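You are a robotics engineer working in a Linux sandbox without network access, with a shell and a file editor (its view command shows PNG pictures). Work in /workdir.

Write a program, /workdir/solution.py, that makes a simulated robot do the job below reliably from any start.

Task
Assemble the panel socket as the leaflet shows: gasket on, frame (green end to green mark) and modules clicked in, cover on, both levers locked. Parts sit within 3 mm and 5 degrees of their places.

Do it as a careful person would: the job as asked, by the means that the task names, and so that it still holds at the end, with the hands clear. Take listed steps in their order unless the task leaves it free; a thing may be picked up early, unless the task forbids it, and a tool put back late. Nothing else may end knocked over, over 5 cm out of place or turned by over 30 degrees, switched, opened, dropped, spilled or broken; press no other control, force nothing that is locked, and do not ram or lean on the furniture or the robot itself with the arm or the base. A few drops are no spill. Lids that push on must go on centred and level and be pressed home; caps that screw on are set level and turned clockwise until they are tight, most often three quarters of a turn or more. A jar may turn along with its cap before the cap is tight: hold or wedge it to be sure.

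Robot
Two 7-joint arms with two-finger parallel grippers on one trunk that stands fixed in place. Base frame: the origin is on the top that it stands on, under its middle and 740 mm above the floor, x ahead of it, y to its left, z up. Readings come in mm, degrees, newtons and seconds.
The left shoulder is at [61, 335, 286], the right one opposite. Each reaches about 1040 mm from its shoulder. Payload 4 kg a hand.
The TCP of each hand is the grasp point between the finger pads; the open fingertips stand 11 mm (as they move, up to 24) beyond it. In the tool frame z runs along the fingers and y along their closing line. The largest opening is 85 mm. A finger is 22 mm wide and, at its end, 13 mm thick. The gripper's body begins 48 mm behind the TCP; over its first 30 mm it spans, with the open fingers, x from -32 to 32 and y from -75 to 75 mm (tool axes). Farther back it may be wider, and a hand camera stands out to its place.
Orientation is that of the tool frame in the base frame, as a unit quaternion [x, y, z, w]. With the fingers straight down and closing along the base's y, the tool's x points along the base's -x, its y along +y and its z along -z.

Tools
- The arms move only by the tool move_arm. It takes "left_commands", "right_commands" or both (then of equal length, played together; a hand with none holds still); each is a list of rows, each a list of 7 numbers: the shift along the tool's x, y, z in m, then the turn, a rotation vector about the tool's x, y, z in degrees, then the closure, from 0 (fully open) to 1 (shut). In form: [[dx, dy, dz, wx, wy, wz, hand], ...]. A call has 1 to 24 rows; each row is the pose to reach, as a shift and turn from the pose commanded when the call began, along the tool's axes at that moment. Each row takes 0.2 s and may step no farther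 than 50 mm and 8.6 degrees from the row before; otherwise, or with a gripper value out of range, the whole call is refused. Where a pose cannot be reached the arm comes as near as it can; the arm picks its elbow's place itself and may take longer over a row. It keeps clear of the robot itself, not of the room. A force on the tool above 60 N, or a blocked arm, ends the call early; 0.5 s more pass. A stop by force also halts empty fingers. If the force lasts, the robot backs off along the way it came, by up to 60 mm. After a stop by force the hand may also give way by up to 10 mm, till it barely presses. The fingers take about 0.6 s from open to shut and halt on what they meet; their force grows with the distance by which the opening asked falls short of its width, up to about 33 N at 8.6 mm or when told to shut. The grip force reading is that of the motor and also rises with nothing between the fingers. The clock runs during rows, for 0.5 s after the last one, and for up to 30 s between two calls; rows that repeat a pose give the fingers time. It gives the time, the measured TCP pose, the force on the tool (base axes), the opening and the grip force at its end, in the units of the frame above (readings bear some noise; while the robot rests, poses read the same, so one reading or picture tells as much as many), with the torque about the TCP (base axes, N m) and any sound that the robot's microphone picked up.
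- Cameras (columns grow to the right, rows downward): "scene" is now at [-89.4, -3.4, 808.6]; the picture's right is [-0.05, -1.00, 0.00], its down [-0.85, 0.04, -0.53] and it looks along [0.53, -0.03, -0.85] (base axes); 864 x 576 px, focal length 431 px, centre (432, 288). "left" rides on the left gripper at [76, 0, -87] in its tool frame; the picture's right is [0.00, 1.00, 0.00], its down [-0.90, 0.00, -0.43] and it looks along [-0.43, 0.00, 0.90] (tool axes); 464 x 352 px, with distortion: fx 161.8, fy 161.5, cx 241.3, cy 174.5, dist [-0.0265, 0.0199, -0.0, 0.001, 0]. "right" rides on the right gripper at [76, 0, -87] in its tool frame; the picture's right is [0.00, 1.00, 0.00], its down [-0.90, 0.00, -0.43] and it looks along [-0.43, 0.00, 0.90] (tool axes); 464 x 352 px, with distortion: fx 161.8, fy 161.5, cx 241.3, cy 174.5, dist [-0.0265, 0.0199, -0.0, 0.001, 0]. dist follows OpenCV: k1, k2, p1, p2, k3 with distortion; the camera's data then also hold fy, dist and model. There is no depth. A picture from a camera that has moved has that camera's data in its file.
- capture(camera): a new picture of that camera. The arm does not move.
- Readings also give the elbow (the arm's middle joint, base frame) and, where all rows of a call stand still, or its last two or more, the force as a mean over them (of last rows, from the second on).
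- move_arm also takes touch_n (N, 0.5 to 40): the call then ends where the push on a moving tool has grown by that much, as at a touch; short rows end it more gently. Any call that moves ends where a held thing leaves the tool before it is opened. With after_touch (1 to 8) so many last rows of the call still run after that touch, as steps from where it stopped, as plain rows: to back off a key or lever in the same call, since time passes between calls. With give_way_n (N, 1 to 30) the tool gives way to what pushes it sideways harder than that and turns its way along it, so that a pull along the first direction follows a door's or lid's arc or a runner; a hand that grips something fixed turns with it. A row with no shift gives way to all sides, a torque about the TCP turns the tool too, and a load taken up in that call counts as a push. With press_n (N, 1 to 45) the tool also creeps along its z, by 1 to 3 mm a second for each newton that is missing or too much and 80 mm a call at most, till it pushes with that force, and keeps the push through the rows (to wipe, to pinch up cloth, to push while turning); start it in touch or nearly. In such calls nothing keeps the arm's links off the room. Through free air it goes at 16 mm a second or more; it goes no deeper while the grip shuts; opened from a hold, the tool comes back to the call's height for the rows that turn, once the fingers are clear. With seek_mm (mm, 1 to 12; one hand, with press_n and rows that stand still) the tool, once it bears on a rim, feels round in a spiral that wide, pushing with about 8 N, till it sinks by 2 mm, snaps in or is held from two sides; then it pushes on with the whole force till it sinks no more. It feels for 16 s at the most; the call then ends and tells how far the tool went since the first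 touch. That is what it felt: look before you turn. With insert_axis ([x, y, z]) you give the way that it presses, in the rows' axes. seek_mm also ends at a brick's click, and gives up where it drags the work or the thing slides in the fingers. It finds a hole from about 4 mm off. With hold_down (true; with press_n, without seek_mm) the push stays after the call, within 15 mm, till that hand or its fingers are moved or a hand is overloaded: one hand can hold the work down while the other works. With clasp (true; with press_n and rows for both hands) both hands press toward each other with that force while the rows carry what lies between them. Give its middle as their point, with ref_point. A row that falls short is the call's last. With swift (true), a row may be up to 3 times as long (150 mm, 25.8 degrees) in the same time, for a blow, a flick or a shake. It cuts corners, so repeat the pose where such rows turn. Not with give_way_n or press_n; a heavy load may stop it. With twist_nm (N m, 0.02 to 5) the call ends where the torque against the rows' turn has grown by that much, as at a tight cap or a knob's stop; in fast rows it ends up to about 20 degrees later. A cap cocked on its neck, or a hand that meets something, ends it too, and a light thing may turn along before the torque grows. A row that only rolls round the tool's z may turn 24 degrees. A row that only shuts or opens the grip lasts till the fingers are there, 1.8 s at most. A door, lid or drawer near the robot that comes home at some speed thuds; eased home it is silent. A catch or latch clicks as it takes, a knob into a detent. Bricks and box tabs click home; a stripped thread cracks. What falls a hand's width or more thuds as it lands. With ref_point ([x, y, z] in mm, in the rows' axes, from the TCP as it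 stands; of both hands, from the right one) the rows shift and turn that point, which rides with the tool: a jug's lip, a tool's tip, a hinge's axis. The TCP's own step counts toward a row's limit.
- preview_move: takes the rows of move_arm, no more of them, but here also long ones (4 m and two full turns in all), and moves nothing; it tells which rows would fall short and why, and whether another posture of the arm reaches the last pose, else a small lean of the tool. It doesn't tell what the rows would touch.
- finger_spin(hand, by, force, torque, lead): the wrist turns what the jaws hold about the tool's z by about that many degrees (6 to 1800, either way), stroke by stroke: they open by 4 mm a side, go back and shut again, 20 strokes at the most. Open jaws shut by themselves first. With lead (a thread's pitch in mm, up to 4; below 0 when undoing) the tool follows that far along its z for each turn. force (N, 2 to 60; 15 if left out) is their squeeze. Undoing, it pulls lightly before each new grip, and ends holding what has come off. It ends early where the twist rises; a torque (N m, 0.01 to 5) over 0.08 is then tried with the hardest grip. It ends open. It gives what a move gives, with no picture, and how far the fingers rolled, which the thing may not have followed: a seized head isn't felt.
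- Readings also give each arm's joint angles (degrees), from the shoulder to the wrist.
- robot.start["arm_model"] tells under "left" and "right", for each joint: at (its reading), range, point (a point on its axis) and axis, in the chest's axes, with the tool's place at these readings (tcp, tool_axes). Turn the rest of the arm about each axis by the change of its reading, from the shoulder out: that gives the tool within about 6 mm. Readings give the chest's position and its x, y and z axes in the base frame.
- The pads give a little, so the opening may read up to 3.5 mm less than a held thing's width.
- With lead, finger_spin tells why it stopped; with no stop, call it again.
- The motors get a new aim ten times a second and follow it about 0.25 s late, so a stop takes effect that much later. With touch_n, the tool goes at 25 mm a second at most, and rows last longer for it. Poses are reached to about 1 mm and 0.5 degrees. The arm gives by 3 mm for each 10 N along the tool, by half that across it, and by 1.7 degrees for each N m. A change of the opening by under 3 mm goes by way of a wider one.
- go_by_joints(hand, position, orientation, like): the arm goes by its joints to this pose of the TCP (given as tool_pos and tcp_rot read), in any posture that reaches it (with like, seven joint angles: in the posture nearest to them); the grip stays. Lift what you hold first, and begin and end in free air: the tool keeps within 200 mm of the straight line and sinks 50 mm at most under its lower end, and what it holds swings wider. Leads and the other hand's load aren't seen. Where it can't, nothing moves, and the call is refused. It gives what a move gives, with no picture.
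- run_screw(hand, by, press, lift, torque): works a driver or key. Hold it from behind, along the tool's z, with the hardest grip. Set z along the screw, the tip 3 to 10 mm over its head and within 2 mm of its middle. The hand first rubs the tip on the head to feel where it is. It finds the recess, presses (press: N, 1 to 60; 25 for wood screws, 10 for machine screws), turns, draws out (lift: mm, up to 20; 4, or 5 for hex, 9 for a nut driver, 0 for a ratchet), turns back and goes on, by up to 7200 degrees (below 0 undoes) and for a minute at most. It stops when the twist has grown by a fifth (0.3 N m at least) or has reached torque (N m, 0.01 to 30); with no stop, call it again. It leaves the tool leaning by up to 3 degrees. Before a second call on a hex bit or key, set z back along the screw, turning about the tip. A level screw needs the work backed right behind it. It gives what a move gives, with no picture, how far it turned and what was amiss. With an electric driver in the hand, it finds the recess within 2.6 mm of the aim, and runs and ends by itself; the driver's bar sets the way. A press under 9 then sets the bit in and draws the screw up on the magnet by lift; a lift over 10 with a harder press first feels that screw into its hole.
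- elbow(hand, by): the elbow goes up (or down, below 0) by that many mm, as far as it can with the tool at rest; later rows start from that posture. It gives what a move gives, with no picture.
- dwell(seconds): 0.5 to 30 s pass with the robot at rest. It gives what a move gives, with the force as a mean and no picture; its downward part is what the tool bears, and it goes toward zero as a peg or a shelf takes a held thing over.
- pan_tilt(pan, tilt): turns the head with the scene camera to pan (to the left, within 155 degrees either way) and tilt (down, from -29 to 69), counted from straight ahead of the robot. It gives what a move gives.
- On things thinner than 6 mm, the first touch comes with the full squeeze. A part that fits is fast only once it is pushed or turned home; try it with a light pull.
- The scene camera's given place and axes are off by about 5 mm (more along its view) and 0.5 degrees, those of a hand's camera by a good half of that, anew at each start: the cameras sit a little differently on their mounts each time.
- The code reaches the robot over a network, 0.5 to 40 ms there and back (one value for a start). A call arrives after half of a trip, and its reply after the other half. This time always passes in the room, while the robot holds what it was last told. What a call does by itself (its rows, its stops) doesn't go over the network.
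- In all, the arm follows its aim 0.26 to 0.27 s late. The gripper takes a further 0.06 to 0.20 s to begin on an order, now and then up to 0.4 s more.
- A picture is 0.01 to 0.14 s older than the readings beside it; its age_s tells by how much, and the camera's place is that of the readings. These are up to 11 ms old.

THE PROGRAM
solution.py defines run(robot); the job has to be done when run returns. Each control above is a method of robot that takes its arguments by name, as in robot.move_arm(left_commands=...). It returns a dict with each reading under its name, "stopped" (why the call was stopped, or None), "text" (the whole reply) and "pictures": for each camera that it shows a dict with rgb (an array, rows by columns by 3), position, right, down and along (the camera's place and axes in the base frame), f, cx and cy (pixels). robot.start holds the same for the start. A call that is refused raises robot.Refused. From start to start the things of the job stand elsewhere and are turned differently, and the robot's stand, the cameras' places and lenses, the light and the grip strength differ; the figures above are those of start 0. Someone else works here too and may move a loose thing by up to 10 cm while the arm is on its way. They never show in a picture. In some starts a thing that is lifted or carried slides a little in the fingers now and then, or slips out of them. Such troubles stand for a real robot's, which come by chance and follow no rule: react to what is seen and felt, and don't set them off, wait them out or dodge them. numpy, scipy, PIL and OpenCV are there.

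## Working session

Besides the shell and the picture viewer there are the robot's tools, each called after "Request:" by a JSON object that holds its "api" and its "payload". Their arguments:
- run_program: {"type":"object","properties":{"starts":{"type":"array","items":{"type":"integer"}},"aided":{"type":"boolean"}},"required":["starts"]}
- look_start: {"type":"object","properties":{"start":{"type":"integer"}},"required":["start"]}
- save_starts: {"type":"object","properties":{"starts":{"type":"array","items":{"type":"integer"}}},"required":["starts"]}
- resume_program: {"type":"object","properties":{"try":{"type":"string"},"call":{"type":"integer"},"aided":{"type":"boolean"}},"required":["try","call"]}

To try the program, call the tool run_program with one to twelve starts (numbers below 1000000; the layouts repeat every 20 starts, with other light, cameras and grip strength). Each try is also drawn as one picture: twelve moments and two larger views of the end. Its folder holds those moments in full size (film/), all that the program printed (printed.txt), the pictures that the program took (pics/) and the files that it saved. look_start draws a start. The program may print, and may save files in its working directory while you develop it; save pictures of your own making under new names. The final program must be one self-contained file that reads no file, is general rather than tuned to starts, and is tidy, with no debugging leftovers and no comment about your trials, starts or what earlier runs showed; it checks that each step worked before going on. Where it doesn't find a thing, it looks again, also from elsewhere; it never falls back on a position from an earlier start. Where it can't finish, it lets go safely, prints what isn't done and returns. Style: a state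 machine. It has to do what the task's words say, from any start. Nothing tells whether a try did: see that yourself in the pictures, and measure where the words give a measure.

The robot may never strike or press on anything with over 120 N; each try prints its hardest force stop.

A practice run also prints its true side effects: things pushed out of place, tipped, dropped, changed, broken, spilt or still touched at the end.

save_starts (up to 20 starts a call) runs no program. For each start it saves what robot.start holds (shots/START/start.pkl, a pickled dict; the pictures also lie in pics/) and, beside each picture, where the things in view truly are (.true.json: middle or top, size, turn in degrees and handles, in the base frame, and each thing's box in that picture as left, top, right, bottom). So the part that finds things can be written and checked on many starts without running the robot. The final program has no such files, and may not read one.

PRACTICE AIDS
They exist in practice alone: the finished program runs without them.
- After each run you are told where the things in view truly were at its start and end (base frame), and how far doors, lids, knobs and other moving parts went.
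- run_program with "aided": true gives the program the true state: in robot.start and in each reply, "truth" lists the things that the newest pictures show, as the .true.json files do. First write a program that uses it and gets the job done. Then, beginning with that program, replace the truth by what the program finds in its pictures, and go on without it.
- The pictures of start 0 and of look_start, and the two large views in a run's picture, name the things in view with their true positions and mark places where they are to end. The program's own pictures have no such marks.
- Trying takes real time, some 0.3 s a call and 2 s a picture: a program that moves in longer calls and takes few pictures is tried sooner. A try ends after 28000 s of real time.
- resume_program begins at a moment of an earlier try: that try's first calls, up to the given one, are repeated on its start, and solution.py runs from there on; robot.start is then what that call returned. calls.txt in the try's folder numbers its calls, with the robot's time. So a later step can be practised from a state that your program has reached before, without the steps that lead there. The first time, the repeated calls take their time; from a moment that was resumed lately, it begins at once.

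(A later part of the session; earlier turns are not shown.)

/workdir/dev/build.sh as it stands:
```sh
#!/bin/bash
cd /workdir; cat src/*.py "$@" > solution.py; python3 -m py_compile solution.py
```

```bash
cd /workdir; cat runs/033_start72/printed.txt | head -40; echo; grep -n -i "cover" runs/033_start72/dev.txt | cut -c1-220 | tail -40; cat dev/hook.py | head -120
```

```text
insert: dropped
insert: dropped
insert: dropped
insert: dropped
insert: dropped
search: the white module isn't found
insert: dropped
press: the cover doesn't go home
press: the cover doesn't go home
The socket is assembled.
troubles 3 moves 0 cpu600 413 MB

19:[152 264s]    recover -> CHOOSE 
35:[228 411s]    recover -> CHOOSE 
60:[333 603s]    recover -> CHOOSE 
126:[560 967s]    recover -> CHOOSE 
149:[653 1127s]    recover -> CHOOSE 
158:[734 1286s]    recover -> CHOOSE 
230:[981 1663s] CHOOSE cover cpu518
231:[991 1673s]   look cover 0.77 [292. 137.  23.] tilt5 err[-0.1 -0.5  0.5] tilt6 2
235:[1003 1695s] DROP cover 12 14 [  0.   0. 120.]
237:[1012 1710s]    recover -> CHOOSE 
238:[1012 1710s] CHOOSE cover cpu523
242:[1050 1794s]   look cover 0.70 [ 4.  0. 91.] tilt3 err[-0.1  0.5  0.3] tilt3 3
248:[1058 1806s] >>> press: the cover doesn't go home
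249:[1066 1820s]    recover -> CHOOSE 
250:[1066 1820s] CHOOSE cover cpu585
251:[1077 1833s]   look cover 0.71 [ 4. -0. 92.] tilt3 err[-0.2  0.1  0.6] tilt3 2
258:[1086 1850s] >>> press: the cover doesn't go home
259:[1094 1863s]    recover -> CHOOSE 
260:[1094 1863s] CHOOSE cover cpu591
261:[1103 1874s]   look cover 0.69 [ 4. -0. 92.] tilt3 err[-0.2 -0.1  0.5] tilt3 2


# ---- development hooks
import pickle, time, traceback
np.set_printoptions(suppress=True, precision=1, linewidth=200)
LOG = []
class Dev:
    sups = []; job = None; truth = []; t = 0; calls = 0; last = None; state = ''
OUT = open('dev.txt', 'w')
_print = print
def say(*a): _print(f'[{Dev.calls} {Dev.t:.0f}s]', *a, file=OUT, flush=True)
def print(*a): say('>>>', *a); _print(*a)
JOINTS = []
def tilt_of(pose): return float(np.degrees(np.arccos(np.clip(pose[2, 2], -1, 1))))
def fmt(T): return f"{T[:3,3].round(1)} r{rotvec_between(np.eye(4),T).round(1)}"
def rel(T): return inverse(Dev.job.socket.pose) @ T
def snapshot(job):
    c = job.cell
    kinds = [SOCKET_KIND, LEAFLET_KIND, BOARD_KIND, STAND_KIND, FRAME_KIND, COVER_KIND, GASKET_KIND, *MODULE_KINDS]
    return dict(things=[(kinds.index(t.kind), t.pose.tolist(), t.rating, t.fitted) for t in c.things], floor=c.floor,
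                arm=c.arms.index(c.arm), arms=[(a.aim.tolist(), a.mount.tolist(), a.opening) for a in c.arms],
                left=len(job.steps or []), levers=dict(job.open_levers), calls=Dev.calls,
                part=c.things.index(job.part) if job.part in c.things else None,
                held=c.held and (kinds.index(c.held.kind), c.held.pose.tolist()))
def restore(job, d):
    c = job.cell
    kinds = [SOCKET_KIND, LEAFLET_KIND, BOARD_KIND, STAND_KIND, FRAME_KIND, COVER_KIND, GASKET_KIND, *MODULE_KINDS]
    c.things = [Thing(kinds[k], np.array(p), r, f) for k, p, r, f in d['things']]; c.floor = d['floor']; c.arm = c.arms[d['arm']]
    for a, (aim, mount, opening) in zip(c.arms, d['arms']): a.aim, a.mount, a.opening = np.array(aim), np.array(mount), opening
    for a in c.arms: a.ridge = apply(c.things[1].pose, LEAFLET_RIDGE)
    job.socket = c.things[0]; c.leaflet = c.things[1]; K = {k.colour[0]: k for k in MODULE_KINDS}
    job.steps = steps_for(job.socket.pose, [K[x] for x in 'owbwpy'])[9 - d['left']:]; job.open_levers = d['levers']; Dev.calls = d['calls']
class Spy:
    def __init__(s, robot): s.r = robot; s.start = robot.start; s.Refused = robot.Refused
    def __getattr__(s, k):
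        f = getattr(s.r, k)
        def call(**kw):
            Dev.calls += 1
            r = f(**kw); Dev.t = r.get('t', Dev.t); Dev.last = r
            if 'left_joint angles' in r: JOINTS.append((Dev.calls, k, *[[r[a + x] for x in ('_tool_pos', '_tcp_rot', '_joint angles', '_elbow')] for a in ('left', 'right')]))
            if k == 'elbow': a = kw['hand']; p = [x for x in Dev.job.cell.arms if x.side == a][0]; say('    elbow', a, round(kw['by']), np.round(np.subtract(r[a + '_elbow'], p.elbow)), np.round(r[a + '_tool_pos'] - p.pose[:3, 3], 1), np.round(r[a + '_joint angles']), r['text'][-90:].replace('\n', ' ') if r[a + '_elbow'][2] - p.elbow[2] < kw['by'] - 20 else '')
            if k == 'capture': Dev.truth = r.get('truth', [])
            if k == 'preview_move' and any('fall short' in x for x in r): say('   preview:', r['text'][:260].replace('\n', ' '))
            if 'left the tool' in str(r.get('stopped')): say('    LOST', r['text'][:400].replace('\n', ' '), fmt(rel(Dev.job.arm.aim)), apply(inverse(Dev.job.socket.pose), r[Dev.job.arm.side + '_tool_pos']), Dev.state)
            if r.get('stopped') or r.get('heard'): say('   ', k, r.get('heard') or '', (r.get('stopped') or '').split('): ')[-1][:60])
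            return r
        return call
def true_of(thing, pose=None):
    m = apply(thing.pose if pose is None else pose, thing.kind.shape.middle); w = thing.kind.name.split()[0]
    c = [t for t in Dev.truth if w in t['name'] and (w != 'socket')]
    if not c: return ''
    t = min(c, key=lambda t: np.linalg.norm(m - t['centre']))
    return f"err{(m - t['centre']).round(1)} tilt{t.get('tilt')}"
def wrap(cls, name, after=None, before=None):
    f = getattr(cls, name)
    def g(self, *a, **k):
        x = before(self, *a, **k) if before else None
        r = f(self, *a, **k)
        if after: after(self, r, x, *a, **k)
        return r
    setattr(cls, name, g)
def keepview(self, r, x, picture, arm=None):
    LOG.append(dict(tag=Dev.state, calls=Dev.calls, png=cv2.imencode('.png', self.rgb.astype(np.uint8))[1], f=self.focal, c=self.centre, lens=self.lens, tool=getattr(self, 'tool', None),
                    mount=arm and arm.mount, side=arm and arm.side, width=arm and arm.width, placed=getattr(self, 'placed', None), truth=Dev.truth, snap=snapshot(Dev.job)))
wrap(View, '__init__', keepview)
SNAPS = []
def enter(name):
    def before(self):
        Dev.state = name
        if name == 'choose': SNAPS.append(snapshot(self)); say('CHOOSE', self.steps[0].kind.name if self.steps else '', f'cpu{time.process_time():.0f}')
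    return before
def report(name):
    def after(self, r, x):
        p = self.part
        if name == 'leaflet': say('located', fmt(self.socket.pose), [round(t.rating, 2) for t in self.cell.things], [(apply(self.cell.things[1].pose @ turn(-60 * X), (0, 95, 0))[:2] - t['centre'][:2]).round() for t in Dev.truth if t['name'] == 'leaflet'])
        if name == 'calibrate': say('socket', fmt(self.socket.pose), [fmt(inverse(NOMINAL_MOUNT) @ a.mount) for a in self.cell.arms], ''.join(s.kind.name[0] for s in self.steps))
        if name == 'survey': say('survey', ' '.join(f'{t.kind.name[:3]}{t.rating:.2f}{rel(shift(t.middle))[:2,3].round().astype(int)}' for t in self.cell.things))
        if name == 'orient': say('  look', p.kind.name, f'{p.rating:.2f}', rel(shift(p.middle))[:3, 3].round(), f'tilt{tilt_of(p.pose):.0f}', true_of(p), len(self.views))
        if name == 'approach' and r is State.GRASP:
            q = self.plan; say('  plan', q.arm.side, self.after_grasp.name, f'cost{q.cost:.1f} g{q.grasp.cost:.1f} p{q.pick.cost:.1f} w{q.grasp.width} open{q.pick.opening} d{q.grasp.depth:.1f} lean{180-tilt_of(p.pose@q.grasp.tool):.0f} slide{q.pick.slide}')
        if name == 'press': say('  pressed', r.name, self.arm.heard_snap)
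        if name in ('check', 'lock', 'search', 'set_down', 'recover'): say('  ', name, '->', r.name, true_of(p) if name == 'check' else '')
    return after
for st in State: wrap(Assembly, st.name.lower(), report(st.name.lower()), enter(st.name.lower()))
wrap(Assembly, 'inspect', lambda s, r, x: say('    in hand', fmt(shift(-apply(x, s.cell.held.kind.shape.middle)) @ s.cell.held.pose @ shift(s.cell.held.kind.shape.middle) @ inverse(shift(-x[:3, 3]) @ x)), f'w{s.arm.width} sup{Dev.sups[0]:.2f}/{max(Dev.sups):.2f}', true_of(s.cell.held, s.arm.pose @ s.cell.held.pose)), lambda s: (Dev.sups.clear(), s.cell.held.pose.copy())[1])
def moved(self, r, x, *a, **k):
    j = Dev.job
    if Dev.state == 'lock' and k.get('touch_n') == 35: say('    arc', self.width, self.force)
    if Dev.state == 'insert' and (k.get('step') == 1.5 or 'seek_mm' in k): say('    seek to' if 'seek_mm' in k else '    down to', f'{j.height_over(j.step.seat):.1f}', self.force, (inverse(j.step.seat) @ self.pose @ j.cell.held.pose)[:2, 3])
    if Dev.state == 'press' and k.get('touch_n'): say('    press', f'{self.pose[2,3]-j.step.seat[2,3]-j.step.top-fingertip_reach(0):.1f}', self.force)
wrap(Arm, 'move', moved)
_fit = fit_shape
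def fit_shape(*a, **k):
    f = _fit(*a, **k)
    if 'axes' in k: Dev.sups.append(f.support)
    elif Dev.state in ('check', 'calibrate') or Dev.state == 'grasp' and len(a[2]) == 1 or Dev.state == 'locate' and len(a) == 4: say('    fit', Dev.state, f'{f.support:.2f}', fmt(inverse(a[1]) @ f.pose))
    return f
_lr = lever_reach
def lever_reach(end, view):
    r = _lr(end, view); say('    lever reach', r, apply(inverse(end), view.camera[:3, 3]), [t.get('now') for t in Dev.truth if 'lever' in t['name']]); return r
_holes = holes_on
def holes_on(m, v, o):
    r = _holes(m, v, o)
    if m.pose[2, 2] < .7 or not r or r < .07: say('    holes', m.pose[:3, 2].round(1), r and round(r, 3))
    return r
_find = find
def find(kind, *a, **k):
    r = _find(kind, *a, **k)
    if Dev.state == 'search' or Dev.state == 'look' and (not r or r[0].rating < SURE): say('    found', ' | '.join(f'{t.rating:.2f} t{tilt_of(t.pose):.0f} {true_of(t)}' for t in r[:3]))
    return r
RESUME = None
def run(robot):
    job = Dev.job = Assembly(Spy(robot)); Dev.state = ''
    if RESUME:
        restore(job, RESUME); job.unfold = lambda: State.CHOOSE
    try: job.run()
    except Exception: traceback.print_exc(); print(traceback.format_exc())
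    print('troubles', job.troubles, 'moves', job.moves, f'cpu{time.process_time():.0f}', __import__('resource').getrusage(0).ru_maxrss // 1024, 'MB')
    pickle.dump(LOG, open('log.pkl', 'wb')); pickle.dump(SNAPS, open('snaps.pkl', 'wb')); pickle.dump(JOINTS, open('joints.pkl', 'wb'))
```

```bash
cd /workdir; sed -n 230,290p runs/033_start72/dev.txt | cut -c1-200
```

```text
[981 1663s] CHOOSE cover cpu518
[991 1673s]   look cover 0.77 [292. 137.  23.] tilt5 err[-0.1 -0.5  0.5] tilt6 2
[993 1680s]   plan left INSERT cost0.2 g0.0 p0.0 w52.0 open68.0 d29.0 lean5 slide[0. 0. 0.]
[995 1681s]     fit grasp 0.78 [-0.4  0.4  0. ] r[-0.  0. -0.]
[1001 1691s]     in hand [-0.3 -0.1  0.1] r[-0.1  0.4 -0. ] w52.0 sup0.86/0.86 err[-1.1 -0.   0.2] tilt6
[1003 1695s] DROP cover 12 14 [  0.   0. 120.]
[1005 1696s] >>> insert: dropped
[1012 1710s]    recover -> CHOOSE 
[1012 1710s] CHOOSE cover cpu523
[1036 1750s]     found 0.66 t3 err[0.  0.7 0.8] tilt3 | 0.05 t93 err[-0.2 58.  59. ] tilt3 | 0.04 t0 err[-107.  -108.5  -58.6] tilt3
[1050 1794s]     found 0.70 t3 err[-0.1  0.5  0.3] tilt3
[1050 1794s]    search -> ORIENT 
[1050 1794s]   look cover 0.70 [ 4.  0. 91.] tilt3 err[-0.1  0.5  0.3] tilt3 3
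[1053 1799s]     press 17.9 [-1.1  0.  -1.2]
[1054 1802s]     press 3.9 [-0.7 -0.6  2.9]
[1055 1803s]     press 3.8 [-5.  -3.6 13.3]
[1056 1804s]     press 3.8 [-4.9 -5.  19.1]
[1057 1806s]     press 3.7 [-6.2 -5.7 23.6]
[1058 1806s] >>> press: the cover doesn't go home
[1066 1820s]    recover -> CHOOSE 
[1066 1820s] CHOOSE cover cpu585
[1077 1833s]   look cover 0.71 [ 4. -0. 92.] tilt3 err[-0.2  0.1  0.6] tilt3 2
[1080 1842s]     press 17.6 [-0.3  0.9  0.3]
[1081 1843s]     press 16.8 [-0.2  0.3 -0.1]
[1082 1845s]     press 4.0 [0.  1.1 2.6]
[1083 1847s]     press 3.8 [-4.8 -2.1 15.4]
[1084 1848s]     press 3.8 [-5.3 -4.7 21.6]
[1085 1849s]     press 3.7 [-6.  -5.8 24.8]
[1086 1850s] >>> press: the cover doesn't go home
[1094 1863s]    recover -> CHOOSE 
[1094 1863s] CHOOSE cover cpu591
[1103 1874s]   look cover 0.69 [ 4. -0. 92.] tilt3 err[-0.2 -0.1  0.5] tilt3 2
[1105 1882s]   plan right INSERT cost0.9 g0.0 p0.7 w52.0 open68.0 d29.0 lean3 slide[0. 0. 0.]
[1107 1884s]     fit grasp 0.90 [0.4 0.5 0. ] r[ 0.  0. -0.]
[1114 1894s]     in hand [ 0.3 -0.3  0.3] r[-0.1  0.1  0. ] w52.1 sup0.84/0.84 err[-0.1 -0.1  0.2] tilt3
[1118 1897s]     in hand [-0.  -0.   0.2] r[0.1 0.1 0. ] w52.1 sup0.83/0.83 err[0.1 0.5 0.5] tilt1
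[1120 1902s]     down to 1.0 [-0.5 -0.1 -1.5] [ 0.5 -0.6]
[1121 1904s]     down to 0.8 [-0.7 -0.4 -0.7] [ 0.6 -0.5]
[1122 1905s]     down to 0.2 [-1.7 -1.1  3.4] [ 0.7 -0.6]
[1127 1912s]     press 2.9 [ 0.3 -0.   0.1]
[1128 1914s]     press -0.1 [-2.6 -1.3  9. ]
[1129 1915s]   pressed CHECK False
[1137 1923s]     fit check 0.69 [ 1.1 -1.9 -0. ] r[-2.6  0.2 -0.1]
[1137 1923s]    check -> CHOOSE err[-0.8  0.5 -0.5] tilt0
[1137 1923s] CHOOSE  cpu599
[1148 1950s]     arc 60.7 [ 1.1  4.  -3.4]
[1154 1958s]     lever reach 77.5 [ 45.7 -28.2 243.6] [0.0, 45.0]
[1154 1958s]    lock -> CHOOSE 
[1154 1958s] CHOOSE  cpu599
[1160 1973s]     arc 60.8 [-4.  -4.6 -1.7]
[1166 1980s]     lever reach 77.25 [ 60.5  26.3 244.3] [-0.0, 0.0]
[1166 1980s]    lock -> CHOOSE 
[1166 1980s] CHOOSE  cpu599
[1171 1990s] >>> The socket is assembled.
[1171 1990s] >>> troubles 3 moves 0 cpu600 413 MB
```

```bash
cd /workdir; cp -r src dev/src_v10a; bash dev/build.sh dev/hook.py; wc -l solution.py
```

```text
2252 solution.py
```

Request:
{"api": "run_program", "payload": {"starts": [79,80,81,82,83,84,85,86], "aided": false}}

```text
start 79: the program ran to its end; ended at 902 s after 574 calls; force stops 0; side effects: none; picture: runs/034_start79/film.png
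truly, at the start (base frame, mm): gasket middle [626.0, 316.0, 17.0], turned 14.0 degrees; socket cover middle [568.0, 480.0, 35.0], turned -152.0 degrees; module frame middle [607.0, 399.0, 25.0], turned 14.0 degrees; orange power module middle [304.0, 213.0, 17.0], turned -51.0 degrees; white signal module middle [197.0, -55.0, 17.0], turned -59.0 degrees; blue air module middle [382.0, 113.0, 17.0], turned 147.0 degrees; white signal module middle [272.0, 256.0, 17.0], turned -159.0 degrees; purple data module middle [397.0, 22.0, 17.0], turned 172.0 degrees; yellow brake module middle [563.0, 221.0, 17.0], turned -9.0 degrees; left locking lever middle [408.0, 125.0, 52.0], turned to 45.0 degrees (shut 0.0, open 45.0); leaflet middle [287.0, 519.0, 133.0], turned 32.0 degrees; module stand middle [272.0, 32.0, 6.0], turned 45.0 degrees; right locking lever middle [512.0, 229.0, 52.0], turned to 45.0 degrees (shut 0.0, open 45.0); ribbed parts board middle [606.0, 399.0, 7.0], turned 14.0 degrees
truly, at the end (base frame, mm): gasket middle [460.0, 177.0, 65.0], turned 45.0 degrees; socket cover middle [459.0, 176.0, 88.0], turned -135.0 degrees; leaflet middle [287.0, 519.0, 133.0], turned 32.0 degrees
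truly, parts that move: left locking lever turns from 0 (shut) to 45 (open) degrees: 45 at the start, -0 to 45 on the way, -0 at the end; right locking lever turns from 0 (shut) to 45 (open) degrees: 45 at the start, -0 to 45 on the way, -0 at the end
The socket is assembled.
troubles 0 moves 0 cpu158 397 MB

start 80: the program ran to its end; ended at 764 s after 493 calls; force stops 0; side effects: none; picture: runs/034_start80/film.png
truly, at the start (base frame, mm): gasket middle [708.0, 126.0, 17.0], turned 70.0 degrees; socket cover middle [589.0, 178.0, 31.0], turned 150.0 degrees; module frame middle [412.0, 131.0, 11.0], turned 118.0 degrees; orange power module middle [319.0, -18.0, 17.0], turned -146.0 degrees; white signal module middle [375.0, -233.0, 17.0], turned -140.0 degrees; blue air module middle [247.0, 36.0, 17.0], turned -89.0 degrees; white signal module middle [504.0, 56.0, 17.0], turned 135.0 degrees; purple data module middle [440.0, -167.0, 17.0], turned -130.0 degrees; yellow brake module middle [157.0, -214.0, 17.0], turned -170.0 degrees; leaflet middle [223.0, 243.0, 133.0], turned 47.0 degrees; right locking lever middle [511.0, 16.0, 52.0], turned to 45.0 degrees (shut 0.0, open 45.0); ribbed parts board middle [628.0, 155.0, 7.0], turned 70.0 degrees; left locking lever middle [408.0, -87.0, 52.0], turned to 45.0 degrees (shut 0.0, open 45.0); module stand middle [272.0, -180.0, 6.0], turned 45.0 degrees
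truly, at the end (base frame, mm): gasket middle [460.0, -36.0, 65.0], turned 45.0 degrees; socket cover middle [460.0, -35.0, 88.0], turned 45.0 degrees
truly, parts that move: right locking lever turns from 0 (shut) to 45 (open) degrees: 45 at the start, -0 to 45 on the way, -0 at the end; left locking lever turns from 0 (shut) to 45 (open) degrees: 45 at the start, -0 to 45 on the way, -0 at the end
The socket is assembled.
troubles 0 moves 0 cpu126 390 MB

start 81: the program ran to its end; ended at 825 s after 526 calls; force stops 0; side effects: none; picture: runs/034_start81/film.png
truly, at the start (base frame, mm): gasket middle [711.0, 214.0, 17.0], turned 45.0 degrees; socket cover middle [590.0, 334.0, 35.0], turned 45.0 degrees; module frame middle [651.0, 275.0, 25.0], turned 45.0 degrees; orange power module middle [279.0, 73.0, 17.0], turned -141.0 degrees; white signal module middle [524.0, 143.0, 17.0], turned -31.0 degrees; blue air module middle [222.0, -27.0, 17.0], turned 8.0 degrees; white signal module middle [405.0, 162.0, 17.0], turned 147.0 degrees; purple data module middle [179.0, 30.0, 17.0], turned 155.0 degrees; yellow brake module middle [694.0, 89.0, 17.0], turned -8.0 degrees; leaflet middle [335.0, 354.0, 133.0], turned 51.0 degrees; left locking lever middle [478.0, -17.0, 52.0], turned to 45.0 degrees (shut 0.0, open 45.0); module stand middle [343.0, -110.0, 6.0], turned 45.0 degrees; right locking lever middle [582.0, 87.0, 52.0], turned to 45.0 degrees (shut 0.0, open 45.0); ribbed parts board middle [650.0, 274.0, 7.0], turned 45.0 degrees
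truly, at the end (base frame, mm): gasket middle [530.0, 35.0, 65.0], turned 45.0 degrees; socket cover middle [531.0, 36.0, 88.0], turned 45.0 degrees
truly, parts that move: left locking lever turns from 0 (shut) to 45 (open) degrees: 45 at the start, -0 to 45 on the way, 0.1 at the end; right locking lever turns from 0 (shut) to 45 (open) degrees: 45 at the start, -0 to 45 on the way, -0 at the end
grasp: the gasket didn't come free
The socket is assembled.
troubles 1 moves 0 cpu177 396 MB

start 82: the program ran to its end; ended at 839 s after 521 calls; force stops 0; side effects: none; picture: runs/034_start82/film.png
truly, at the start (base frame, mm): gasket middle [261.0, 237.0, 17.0], turned 143.0 degrees; socket cover middle [117.0, 159.0, 30.0], turned 7.0 degrees; module frame middle [401.0, 245.0, 11.0], turned -70.0 degrees; orange power module middle [650.0, 3.0, 17.0], turned -169.0 degrees; white signal module middle [400.0, -37.0, 17.0], turned -158.0 degrees; blue air module middle [484.0, -169.0, 17.0], turned 34.0 degrees; white signal module middle [372.0, 12.0, 17.0], turned -116.0 degrees; purple data module middle [579.0, 48.0, 17.0], turned -56.0 degrees; yellow brake module middle [733.0, -88.0, 17.0], turned -41.0 degrees; leaflet middle [272.0, -271.0, 133.0], turned 143.0 degrees; left locking lever middle [511.0, -17.0, 52.0], turned to 45.0 degrees (shut 0.0, open 45.0); right locking lever middle [408.0, 87.0, 52.0], turned to 45.0 degrees (shut 0.0, open 45.0); module stand middle [605.0, -152.0, 6.0], turned 135.0 degrees
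truly, at the end (base frame, mm): gasket middle [460.0, 36.0, 65.0], turned 135.0 degrees; socket cover middle [460.0, 36.0, 88.0], turned 135.0 degrees; module frame middle [459.0, 36.0, 75.0], turned 135.0 degrees; orange power module middle [491.0, 4.0, 84.0], turned 135.0 degrees; white signal module middle [453.0, 42.0, 84.0], turned -45.0 degrees; blue air module middle [466.0, 29.0, 84.0], turned -45.0 degrees; white signal module middle [478.0, 17.0, 84.0], turned -45.0 degrees; purple data module middle [441.0, 54.0, 84.0], turned -45.0 degrees; yellow brake module middle [429.0, 66.0, 84.0], turned -45.0 degrees; connector hood middle [494.0, -719.0, 28.0], turned 140.0 degrees
truly, parts that move: left locking lever turns from 0 (shut) to 45 (open) degrees: 45 at the start, -0 to 45 on the way, -0 at the end; right locking lever turns from 0 (shut) to 45 (open) degrees: 45 at the start, -0 to 45 on the way, -0 at the end
grasp: the frame isn't under the hand
insert: the right arm was stopped on its way
The socket is assembled.
troubles 2 moves 0 cpu162 397 MB

start 83: the program ran to its end; ended at 883 s after 600 calls; force stops 0; side effects: none; picture: runs/034_start83/film.png
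truly, at the start (base frame, mm): gasket middle [340.0, 247.0, 17.0], turned 119.0 degrees; socket cover middle [128.0, 241.0, 23.0], turned 22.0 degrees; module frame middle [419.0, -64.0, 18.0], turned 89.0 degrees; orange power module middle [473.0, -132.0, 17.0], turned 114.0 degrees; white signal module middle [566.0, -1.0, 7.0], turned 118.0 degrees; blue air module middle [575.0, 65.0, 17.0], turned -129.0 degrees; white signal module middle [538.0, 93.0, 17.0], turned -29.0 degrees; purple data module middle [453.0, -188.0, 17.0], turned -120.0 degrees; yellow brake module middle [522.0, -239.0, 17.0], turned -154.0 degrees; right locking lever middle [408.0, 87.0, 52.0], turned to 45.0 degrees (shut 0.0, open 45.0); leaflet middle [259.0, -216.0, 133.0], turned 144.0 degrees; left locking lever middle [511.0, -17.0, 52.0], turned to 45.0 degrees (shut 0.0, open 45.0); ribbed parts board middle [266.0, 205.0, 7.0], turned 119.0 degrees; module stand middle [605.0, -152.0, 6.0], turned 135.0 degrees
truly, at the end (base frame, mm): gasket middle [460.0, 35.0, 65.0], turned 135.0 degrees; socket cover middle [460.0, 36.0, 88.0], turned 135.0 degrees; module frame middle [459.0, 36.0, 75.0], turned 135.0 degrees; white signal module middle [453.0, 42.0, 84.0], turned 135.0 degrees; connector hood middle [494.0, -719.0, 28.0], turned 140.0 degrees
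truly, parts that move: right locking lever turns from 0 (shut) to 45 (open) degrees: 45 at the start, -0 to 45 on the way, -0 at the end; left locking lever turns from 0 (shut) to 45 (open) degrees: 45 at the start, -0 to 45 on the way, -0 at the end
The socket is assembled.
troubles 0 moves 0 cpu141 426 MB

start 84: the program ran to its end; ended at 791 s after 507 calls; force stops 0; side effects: none; picture: runs/034_start84/film.png
truly, at the start (base frame, mm): gasket middle [214.0, 196.0, 17.0], turned 139.0 degrees; socket cover middle [70.0, 162.0, 24.0], turned 62.0 degrees; module frame middle [331.0, 259.0, 11.0], turned -45.0 degrees; orange power module middle [449.0, 80.0, 17.0], turned 44.0 degrees; white signal module middle [375.0, -66.0, 17.0], turned -51.0 degrees; blue air module middle [321.0, -95.0, 17.0], turned 65.0 degrees; white signal module middle [640.0, -72.0, 17.0], turned -20.0 degrees; purple data module middle [422.0, -96.0, 17.0], turned 43.0 degrees; yellow brake module middle [518.0, -276.0, 17.0], turned 143.0 degrees; left locking lever middle [441.0, -16.0, 52.0], turned to 45.0 degrees (shut 0.0, open 45.0); leaflet middle [269.0, -262.0, 133.0], turned 128.0 degrees; module stand middle [534.0, -152.0, 6.0], turned 135.0 degrees; right locking lever middle [337.0, 87.0, 52.0], turned to 45.0 degrees (shut 0.0, open 45.0); ribbed parts board middle [157.0, 132.0, 7.0], turned 139.0 degrees
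truly, at the end (base frame, mm): gasket middle [389.0, 35.0, 65.0], turned 135.0 degrees; socket cover middle [390.0, 35.0, 88.0], turned 135.0 degrees; yellow brake module middle [358.0, 67.0, 84.0], turned -45.0 degrees; connector hood middle [424.0, -719.0, 28.0], turned 140.0 degrees; bench bin middle [467.0, -693.0, 43.0], turned 135.0 degrees; connector hood middle [497.0, -654.0, 28.0], turned 130.0 degrees
truly, parts that move: left locking lever turns from 0 (shut) to 45 (open) degrees: 45 at the start, -0 to 45 on the way, 0 at the end; right locking lever turns from 0 (shut) to 45 (open) degrees: 45 at the start, -0 to 45 on the way, 0 at the end
grasp: the yellow module has left the fingers
The socket is assembled.
troubles 1 moves 0 cpu161 431 MB

start 85: the program ran to its end; ended at 684 s after 435 calls; force stops 0; side effects: none; picture: runs/034_start85/film.png
truly, at the start (base frame, mm): gasket middle [374.0, 171.0, 17.0], turned 134.0 degrees; socket cover middle [259.0, 146.0, 31.0], turned 113.0 degrees; module frame middle [366.0, -103.0, 11.0], turned -99.0 degrees; orange power module middle [595.0, -151.0, 17.0], turned -172.0 degrees; white signal module middle [632.0, -118.0, 17.0], turned 179.0 degrees; blue air module middle [535.0, -207.0, 17.0], turned 105.0 degrees; white signal module middle [575.0, -315.0, 17.0], turned -117.0 degrees; purple data module middle [666.0, -17.0, 17.0], turned -103.0 degrees; yellow brake module middle [480.0, -298.0, 17.0], turned 166.0 degrees; leaflet middle [321.0, -328.0, 133.0], turned 133.0 degrees; right locking lever middle [478.0, 16.0, 52.0], turned to 45.0 degrees (shut 0.0, open 45.0); left locking lever middle [582.0, -87.0, 52.0], turned to 45.0 degrees (shut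 0.0, open 45.0); module stand middle [675.0, -223.0, 6.0], turned 135.0 degrees; ribbed parts board middle [313.0, 112.0, 7.0], turned 134.0 degrees
truly, at the end (base frame, mm): gasket middle [530.0, -35.0, 65.0], turned -45.0 degrees; socket cover middle [531.0, -35.0, 88.0], turned -45.0 degrees; module frame middle [529.0, -34.0, 75.0], turned 135.0 degrees; orange power module middle [562.0, -66.0, 84.0], turned -45.0 degrees; white signal module middle [524.0, -29.0, 84.0], turned 136.0 degrees; blue air module middle [537.0, -42.0, 84.0], turned 136.0 degrees; white signal module middle [549.0, -54.0, 84.0], turned 136.0 degrees; purple data module middle [512.0, -17.0, 84.0], turned -45.0 degrees; yellow brake module middle [499.0, -4.0, 84.0], turned 135.0 degrees
truly, parts that move: right locking lever turns from 0 (shut) to 45 (open) degrees: 45 at the start, -0 to 45 on the way, -0 at the end; left locking lever turns from 0 (shut) to 45 (open) degrees: 45 at the start, -0 to 45 on the way, -0 at the end
The socket is assembled.
troubles 0 moves 0 cpu127 395 MB

start 86: the program ran to its end; ended at 757 s after 486 calls; force stops 0; side effects: none; picture: runs/034_start86/film.png
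truly, at the start (base frame, mm): gasket middle [326.0, 190.0, 17.0], turned 129.0 degrees; socket cover middle [241.0, 35.0, 31.0], turned -85.0 degrees; module frame middle [351.0, -54.0, 11.0], turned -50.0 degrees; orange power module middle [698.0, -237.0, 17.0], turned -146.0 degrees; white signal module middle [629.0, -27.0, 17.0], turned 70.0 degrees; blue air module middle [486.0, 128.0, 17.0], turned -173.0 degrees; white signal module middle [602.0, -288.0, 17.0], turned -102.0 degrees; purple data module middle [562.0, 86.0, 17.0], turned 180.0 degrees; yellow brake module middle [463.0, -94.0, 17.0], turned 83.0 degrees; right locking lever middle [408.0, 87.0, 52.0], turned to 45.0 degrees (shut 0.0, open 45.0); leaflet middle [269.0, -264.0, 133.0], turned 135.0 degrees; left locking lever middle [511.0, -17.0, 52.0], turned to 45.0 degrees (shut 0.0, open 45.0); module stand middle [605.0, -152.0, 6.0], turned 135.0 degrees; ribbed parts board middle [261.0, 136.0, 7.0], turned 129.0 degrees
truly, at the end (base frame, mm): gasket middle [460.0, 35.0, 65.0], turned 135.0 degrees; socket cover middle [460.0, 36.0, 88.0], turned -45.0 degrees; module frame middle [459.0, 36.0, 75.0], turned 135.0 degrees; orange power module middle [491.0, 4.0, 84.0], turned -45.0 degrees; blue air module middle [466.0, 29.0, 84.0], turned -45.0 degrees; white signal module middle [478.0, 17.0, 84.0], turned -45.0 degrees; purple data module middle [441.0, 54.0, 84.0], turned 135.0 degrees; yellow brake module middle [429.0, 66.0, 84.0], turned 135.0 degrees; connector hood middle [494.0, -719.0, 28.0], turned 140.0 degrees
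truly, parts that move: right locking lever turns from 0 (shut) to 45 (open) degrees: 45 at the start, -0 to 45 on the way, 0 at the end; left locking lever turns from 0 (shut) to 45 (open) degrees: 45 at the start, -0 to 45 on the way, -0 at the end
The socket is assembled.
troubles 0 moves 0 cpu136 395 MB
```

```bash
cd /workdir; grep -n -B14 -A8 ">>> grasp: the gasket didn't" runs/034_start81/dev.txt | cut -c1-220; echo ------; grep -n -B10 -A10 ">>> grasp: the frame isn't\|>>> insert: the right" runs/034_start82/dev.txt | cut -c1-260; echo -----; grep -n -B8 -A22 ">>> grasp: the yellow" runs/034_start84/dev.txt | cut -c1-220
```

```text
3-[42 80s]     elbow left 56 [-48. -69.  50.] [ 0.2 -0.2  0.4] [  8.  42. -29.  88.  23.  55.  91.] 
4-[44 81s]     fit calibrate 0.89 [ 1.1 -0.9 -0. ] r[-0.  -0.   0.1]
5-[44 81s]     fit calibrate 0.67 [-1.1  0.9 -0. ] r[0.  0.  0.1]
6-[65 114s]     elbow right 40 [-27.  30.  32.] [ 0.2 -0.4 -0.2] [ 24.  61. -31.  47.  27.  77.  89.] 
7-[67 115s]     fit calibrate 0.83 [ 0.  -0.1 -0. ] r[-0.  -0.  -0.1]
8-[67 115s]     fit calibrate 0.64 [ 0.   0.1 -0. ] r[ 0.   0.  -0.1]
9-[67 115s] socket [530.2  35.6  -0. ] r[ 0. -0. 45.] ['[-0.3  1.4 -2.4] r[ 0.3 -0.  -0.2]', '[-0.4 -1.7  2.2] r[-0.  -0.2 -0.1]'] gfowbwpyc
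10-[114 205s] survey soc0.54[0 0] lea0.52[ 84 416] boa0.35[254  76] sta0.68[-236   30] fra0.60[253  82] cov0.71[253 168] gas0.54[254  -2] ora0.74[-151  204] yel0.58[153 -80] blu0.59[-261  174] pur0.50[-252  244] whi0.77[
11-[114 205s] CHOOSE gasket cpu92
12-[122 228s]   look gasket 0.83 [254.  -1.  16.] tilt0  2
13-[124 238s]   plan left INSERT cost1.2 g0.6 p0.0 w52.0 open68.0 d7.0 lean0 slide[0. 0. 0.]
14-[126 239s]     fit grasp 0.76 [-0.9 -0.5 -0. ] r[ 0.  -0.   0.1]
15-[130 246s]     LOST t: 246.1 left_tool_pos: [711.4, 213.3, 62.0] left_tcp_rot: [0.923, 0.385, -0.001, 0.0] left_force: [0.3, -0.1, 0.8] left_wrist_torque: [-0.01, 0.02, 0.02] left_width: 0.0 left_finger_force: 23.7 le
16-[130 246s]     move_arm  the held thing left the tool; the commanded pose is now the 
17:[130 246s] >>> grasp: the gasket didn't come free
18-[137 258s]    recover -> CHOOSE 
19-[137 258s] CHOOSE gasket cpu100
20-[159 286s]     found 0.71 t180  | 0.06 t70 
21-[171 329s]     found 0.79 t180 
22-[171 329s]    search -> ORIENT 
23-[171 329s]   look gasket 0.79 [253.  -7.  16.] tilt0  3
24-[173 334s]   plan left INSERT cost1.3 g0.9 p0.0 w52.0 open68.0 d7.0 lean0 slide[0. 0. 0.]
25-[175 335s]     fit grasp 0.80 [-0.5 -0.2 -0. ] r[ 0.  0. -0.]
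------
14-[123 233s]     fit grasp 0.76 [-0.1  0.1 -0. ] r[ 0.  0. -0.]
15-[128 241s]     in hand [ 0.  -0.1  0.2] r[ 0.  -0.8 -0.1] w51.9 sup0.79/0.79 
16-[132 245s]     in hand [-0.   0.   0.5] r[-0.1  1.1 -0. ] w51.9 sup0.69/0.69 
17-[134 249s]     down to 3.4 [-0.1  0.1 -0.4] [-0.3  0.2]
18-[144 259s]     fit check 0.67 [-0.4  0.7 -0.4] r[-0.1  0.1 -0.2]
19-[144 259s]    check -> CHOOSE 
20-[144 259s] CHOOSE frame cpu96
21-[152 267s]   look frame 0.69 [ 190. -107.   11.] tilt0  2
22-[154 274s]   plan right INSERT cost0.6 g0.0 p0.0 w36.6 open52.6 d12.0 lean0 slide[0. 0. 0.]
23-[156 275s]     fit grasp 0.07 [-2.6 -1.5  0. ] r[ 0.   0.  -2.6]
24:[156 275s] >>> grasp: the frame isn't under the hand
25-[162 288s]    recover -> CHOOSE 
26-[162 288s] CHOOSE frame cpu101
27-[166 299s]     elbow right 36 [-37.  20.  31.] [0.4 0.2 0.4] [ 44.  57. -27.  59.  24.  68.  81.] 
28-[180 314s]   look frame 0.72 [259. -91.  11.] tilt0  2
29-[182 320s]   plan right INSERT cost0.6 g0.0 p0.0 w36.6 open52.6 d12.0 lean0 slide[0. 0. 0.]
30-[184 321s]     fit grasp 0.81 [-0.8 -0.1 -0. ] r[-0.   0.   0.1]
31-[189 328s]     in hand [0.2 0.1 0.2] r[ 0.  0. -0.] w36.5 sup0.89/0.89 
32-[194 336s]     in hand [ 0.5 -0.2  0.3] r[-0.  -0.3 -0. ] w36.4 sup0.75/0.75 
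33-[196 340s]     move_arm  the force on the tool changed by as much as was asked; the c
34-[196 340s]     down to 6.9 [ 0.2 -1.  -0.9] [-0.4  0. ]
--
96-[362 567s]     move_arm snap 
97-[362 567s]     press -0.4 [-0.  -2.6 10.8]
98-[363 568s]   pressed CHOOSE True
99-[363 568s] CHOOSE yellow module cpu126
100-[371 578s]   look yellow module 0.72 [-281. -105.   17.] tilt0  2
101-[373 582s]   plan right INSERT cost0.6 g0.5 p0.0 w15.0 open31.0 d11.0 lean15 slide[0. 0. 0.]
102-[375 583s]     fit grasp 0.70 [ 0.5 -0.1 -0. ] r[ 0.   0.  -0.7]
103-[380 591s]     in hand [-0.4 -0.2  0. ] r[ 0.  -0.1 -0. ] w14.8 sup0.80/0.80 
104-[382 593s]     LOST t: 593.2 left_tool_pos: [229.1, 693.0, 379.5] left_tcp_rot: [0.976, -0.217, -0.001, 0.002] left_force: [0.1, 0.0, -0.1] left_wrist_torque: [0.04, 0.03, 0.01] left_width: 85.1 left_finger_force: 0.0 left_joint angles: [-61.5, 12.0, 4.7, 
105-[382 593s]     move_arm thud the held thing left the tool; the commanded pose is now the 
106:[382 593s] >>> insert: the right arm was stopped on its way
107-[390 606s]    recover -> CHOOSE 
108-[390 606s] CHOOSE yellow module cpu129
109-[406 636s]     elbow left 40 [-36. -51.  34.] [ 0.1 -0.2  0.3] [  9.  42. -29.  69.  20.  74. 112.] 
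110-[421 660s]     found 0.68 t180 
111-[433 694s]     found 0.70 t180 
112-[433 694s]    search -> ORIENT 
113-[433 694s]   look yellow module 0.70 [-282. -104.   17.] tilt0  3
114-[435 698s]   plan right INSERT cost1.0 g0.5 p0.0 w30.0 open46.0 d15.0 lean15 slide[0. 0. 0.]
115-[437 699s]     fit grasp 0.78 [ 0.2  0.2 -0. ] r[-0.  0.  0.]
116-[442 706s]     in hand [-0.5 -0.1  0.1] r[ 0.  -0.8 -0.1] w30.1 sup0.73/0.73 
-----
87-[346 520s]     press 12.7 [-0.2  0.   0.1]
88-[347 523s]     move_arm snap 
89-[347 523s]     press -0.2 [-0.1  1.9 13.1]
90-[348 523s]   pressed CHOOSE True
91-[348 523s] CHOOSE yellow module cpu124
92-[360 546s]   look yellow module 0.83 [-312.  129.   17.] tilt0  2
93-[362 550s]   plan right INSERT cost0.1 g0.0 p0.0 w15.0 open31.0 d11.0 lean0 slide[0. 0. 0.]
94-[364 551s]     fit grasp 0.89 [-0.  -0.4 -0. ] r[ 0.  -0.   0.5]
95:[369 558s] >>> grasp: the yellow module has left the fingers
96-[376 569s]    recover -> CHOOSE 
97-[376 569s] CHOOSE yellow module cpu126
98-[396 596s]     found 0.81 t0 
99-[408 630s]     found 0.76 t0 
100-[408 630s]    search -> ORIENT 
101-[408 630s]   look yellow module 0.76 [-311.  130.   17.] tilt0  3
102-[410 635s]   plan right INSERT cost0.3 g0.1 p0.0 w30.0 open46.0 d11.0 lean0 slide[0. 0. 0.]
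103-[412 636s]     fit grasp 0.88 [ 1.1 -0.  -0. ] r[-0.  -0.   0.2]
104-[417 644s]     in hand [-0.2  0.2  0.1] r[-0.1 -0.8  0.1] w30.1 sup0.75/0.75 
105-[422 652s]     in hand [-0.2 -0.1 -0. ] r[ 0.  1. -0.] w30.1 sup0.93/0.93 
106-[425 657s]     down to 12.6 [ 2.1 -0.1  0.9] [-0.6 -0.5]
107-[430 664s]     press 12.8 [ 0.3 -0.1  0.8]
108-[431 666s]     move_arm snap 
109-[431 666s]     press -0.1 [-1.8 -0.9 11.9]
110-[432 667s]   pressed CHOOSE True
111-[432 667s] CHOOSE cover cpu153
112-[439 676s]     elbow right 32 [-58.  -1.  28.] [0.2 0.4 0.1] [ 63.  37. -31. 101.  24.  49.  76.] 
113-[441 678s]   look cover 0.88 [315. 136.  25.] tilt6  2
114-[443 687s]   plan right INSERT cost0.8 g0.2 p0.0 w52.0 open68.0 d29.0 lean6 slide[0. 0. 0.]
115-[445 688s]     fit grasp 0.88 [0.2 0.1 0. ] r[ 0.   0.  -0.1]
116-[450 697s]     in hand [0.1 0.1 0.1] r[0.  0.1 0. ] w52.2 sup0.90/0.90 
117-[454 702s]     in hand [-0.2  0.   0.1] r[ 0.   0.1 -0. ] w52.2 sup0.93/0.93 
```

```bash
cd /workdir; cat dev/ver.py; ls runs/034_start79 runs/034_start79/pics | head -20; for s in 79 80 81 82 83 84 85 86; do echo $s $(grep -c "pressed CHOOSE True" runs/034_start$s/dev.txt) $(grep -c snap runs/034_start$s/dev.txt); done
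```

```text
"""montage: for each run, top views of the socket rectified from the last pictures in which it shows without cover"""
import sys, glob, json, os, re, numpy as np, cv2
def proj(d, P):
    L = (P - d['position']) @ np.array([d['right'], d['down'], d['along']]).T
    x, y = L[..., 0] / L[..., 2], L[..., 1] / L[..., 2]
    k1, k2, p1, p2, k3 = d.get('dist', [0] * 5); r2 = x * x + y * y; s = 1 + r2 * (k1 + r2 * k2)
    return np.stack([x * s * d['f'] + d['cx'], y * s * d.get('fy', d['f']) + d['cy']], -1), L[..., 2]
rows = []
for arg in sys.argv[2:]:
    run, x, y, yaw = arg.split(':'); c = np.array([float(x), float(y), 98.]); a = np.radians(float(yaw))
    u, v = np.meshgrid(np.linspace(-100, 100, 260), np.linspace(65, -65, 170))
    P = c + u[..., None] * [np.cos(a), np.sin(a), 0] + v[..., None] * [-np.sin(a), np.cos(a), 0]
    tiles = []
    for f in sorted(glob.glob(f'runs/{run}/pics/*.json'), key=lambda f: -int(os.path.basename(f).split('_')[0])):
        d = json.load(open(f)); d = d.get('camera_data', d)
        if 'scene' in f or 'position' not in d: continue
        px, z = proj(d, P); img = cv2.imread(f[:-4] + 'png')
        core = px[60:110, 60:200]
        if z.min() < 30 or z.mean() > 330 or core.min() < 0 or core[..., 0].max() > 464 or core[..., 1].max() > 352: continue
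        t = cv2.remap(img, px.astype(np.float32), None, cv2.INTER_CUBIC)
        hsv = cv2.cvtColor(t[60:110, 60:200], cv2.COLOR_BGR2HSV)
        col = (hsv[..., 1] > 90).mean()
        if tiles and col < 0.2: continue
        cv2.putText(t, run[4:] + ' ' + os.path.basename(f)[:3], (2, 12), 0, .45, (0, 0, 255)); tiles.append(t)
        if len(tiles) == 5: break
    tiles += [np.zeros_like(tiles[0])] * (5 - len(tiles)); rows.append(np.hstack(tiles))
cv2.imwrite(sys.argv[1], np.vstack(rows))
runs/034_start79:
calls.txt
dev.txt
film
film.png
joints.pkl
log.pkl
pics
printed.txt
snaps.pkl
solution.py

runs/034_start79/pics:
000_left.json
000_left.png
000_right.json
000_right.png
000_scene.json
000_scene.png
010_scene.json
79 6 7
80 6 7
81 6 7
82 6 7
83 6 7
84 6 7
85 6 7
86 6 7
```

```bash
cd /workdir; python3 dev/ver.py /tmp/v.png 034_start79:460:177:45 034_start80:460:-36:45 034_start81:530:35:45 034_start83:460:35:135 034_start84:389:35:135 034_start86:460:35:135
```

```text
(no output)
```

View /tmp/v.png

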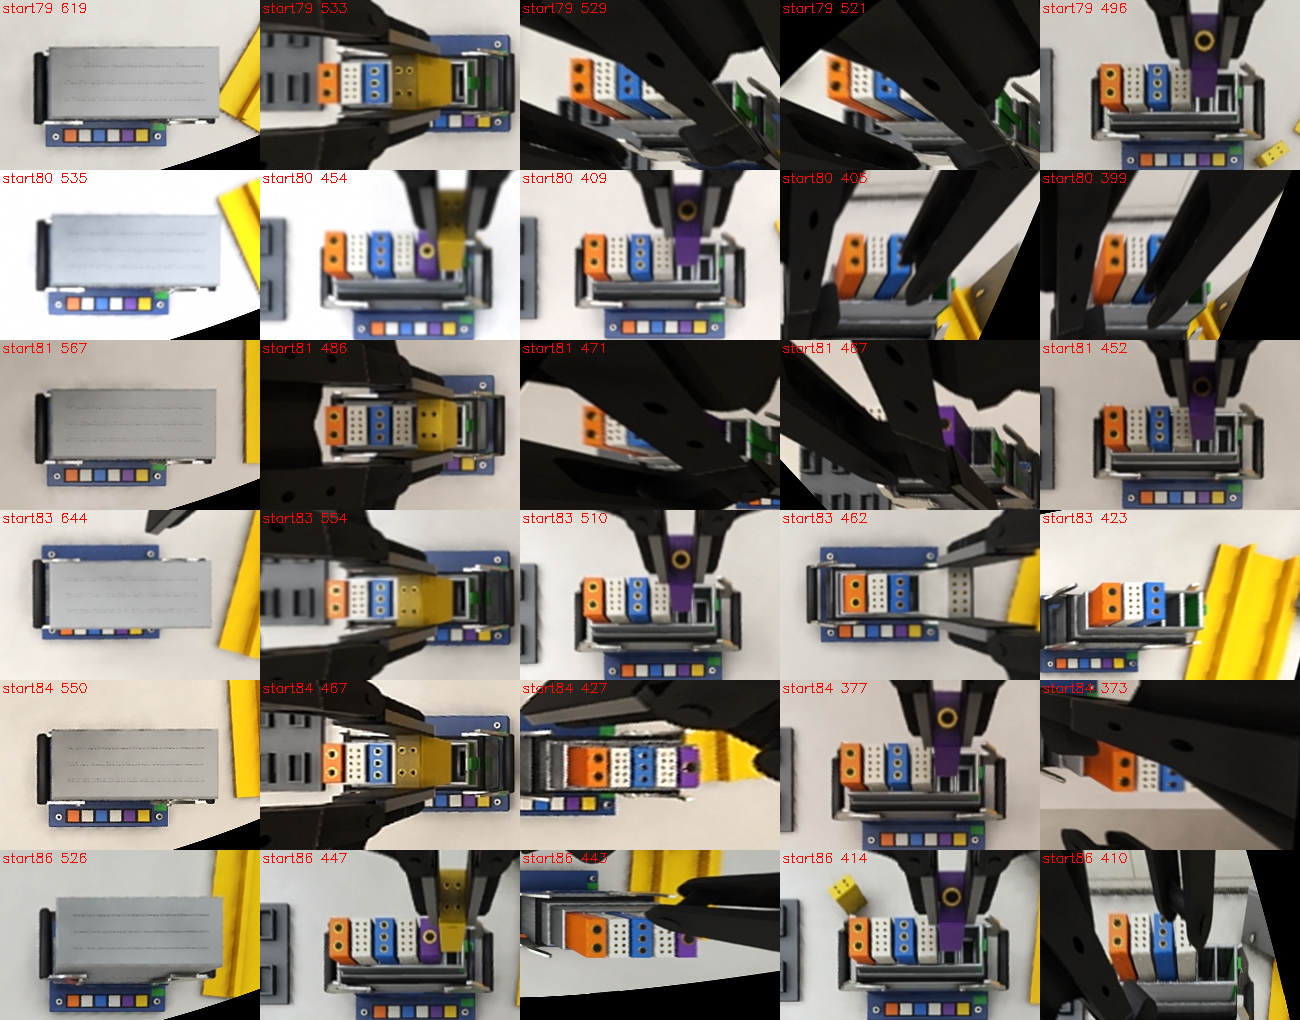

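```bash
cd /workdir; cat dev/drop.py; cat dev/ed.py; grep -h "DROP" runs/033_start77/dev.txt runs/033_start78/dev.txt
```

```text
# ---- deliberate drops
_carry = Assembly.carry
def carry(self, pose, height):
    if not hasattr(Dev, 'rng'):
        Dev.rng = np.random.default_rng(int(abs(self.robot.start['pictures']['scene']['position'][0] * 1e4)) + SEED); Dev.dropped = set()
        Dev.first = Dev.rng.choice(FIRSTS)
    n = 9 - len(self.steps)
    if Dev.state != 'insert' or n in Dev.dropped or n < Dev.first or n in SKIP or Dev.rng.random() > (1 if n in (0, 1, 8) else MODULES): return _carry(self, pose, height)
    Dev.dropped.add(n); arm = self.arm
    path = self.cell.route(self.tool_for(pose, height), 0)
    if not path or not arm.can_follow(path): return _carry(self, pose, height)
    cut = int(Dev.rng.integers(1, len(path))); start = max(0, cut - 20)
    if start: arm.move(*path[:start])
    rows = path[start:cut + 1]; c = arm.commands(rows); k = arm.side + '_commands'
    for r in c[k][-2:]: r[6] = 1 - (arm.width + 10) / 85
    arm.read(self.robot.move_arm(**c)); arm.aim = rows[-1]
    say('DROP', self.cell.held.kind.name, cut, len(path), rel(arm.aim @ self.cell.held.pose)[:3, 3].round())
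    arm.move(shift(0, 0, 40) @ arm.aim); arm.move(opening=0); self.troubles -= 1
    raise Trouble('dropped')
Assembly.carry = carry
SEED, FIRSTS, SKIP, MODULES = 0, [0, 0, 0, 1, 1, 2], (), 0.5
def sub(p,a,b,new):
    t=open(p).read(); i=t.index(a); j=t.index(b,i); open(p,'w').write(t[:i]+new+t[j:])
def rep(p,a,b):
    t=open(p).read(); assert t.count(a)==1,(a,t.count(a)); open(p,'w').write(t.replace(a,b))
B,C,D,A,F,G,H,K=['/workdir/src/'+x for x in('b_shapes.py','c_vision.py','d_finding.py','e_arm.py','f_cell.py','g_planning.py','h_assembly.py')]+['/workdir/dev/hook.py']
[141 244s] DROP gasket 13 28 [143. -45.  95.]
[332 544s] DROP frame 5 13 [184.  22.  86.]
[114 197s] DROP gasket 10 11 [-0.  0. 92.]
[215 384s] DROP frame 2 20 [246. 136. 101.]
```

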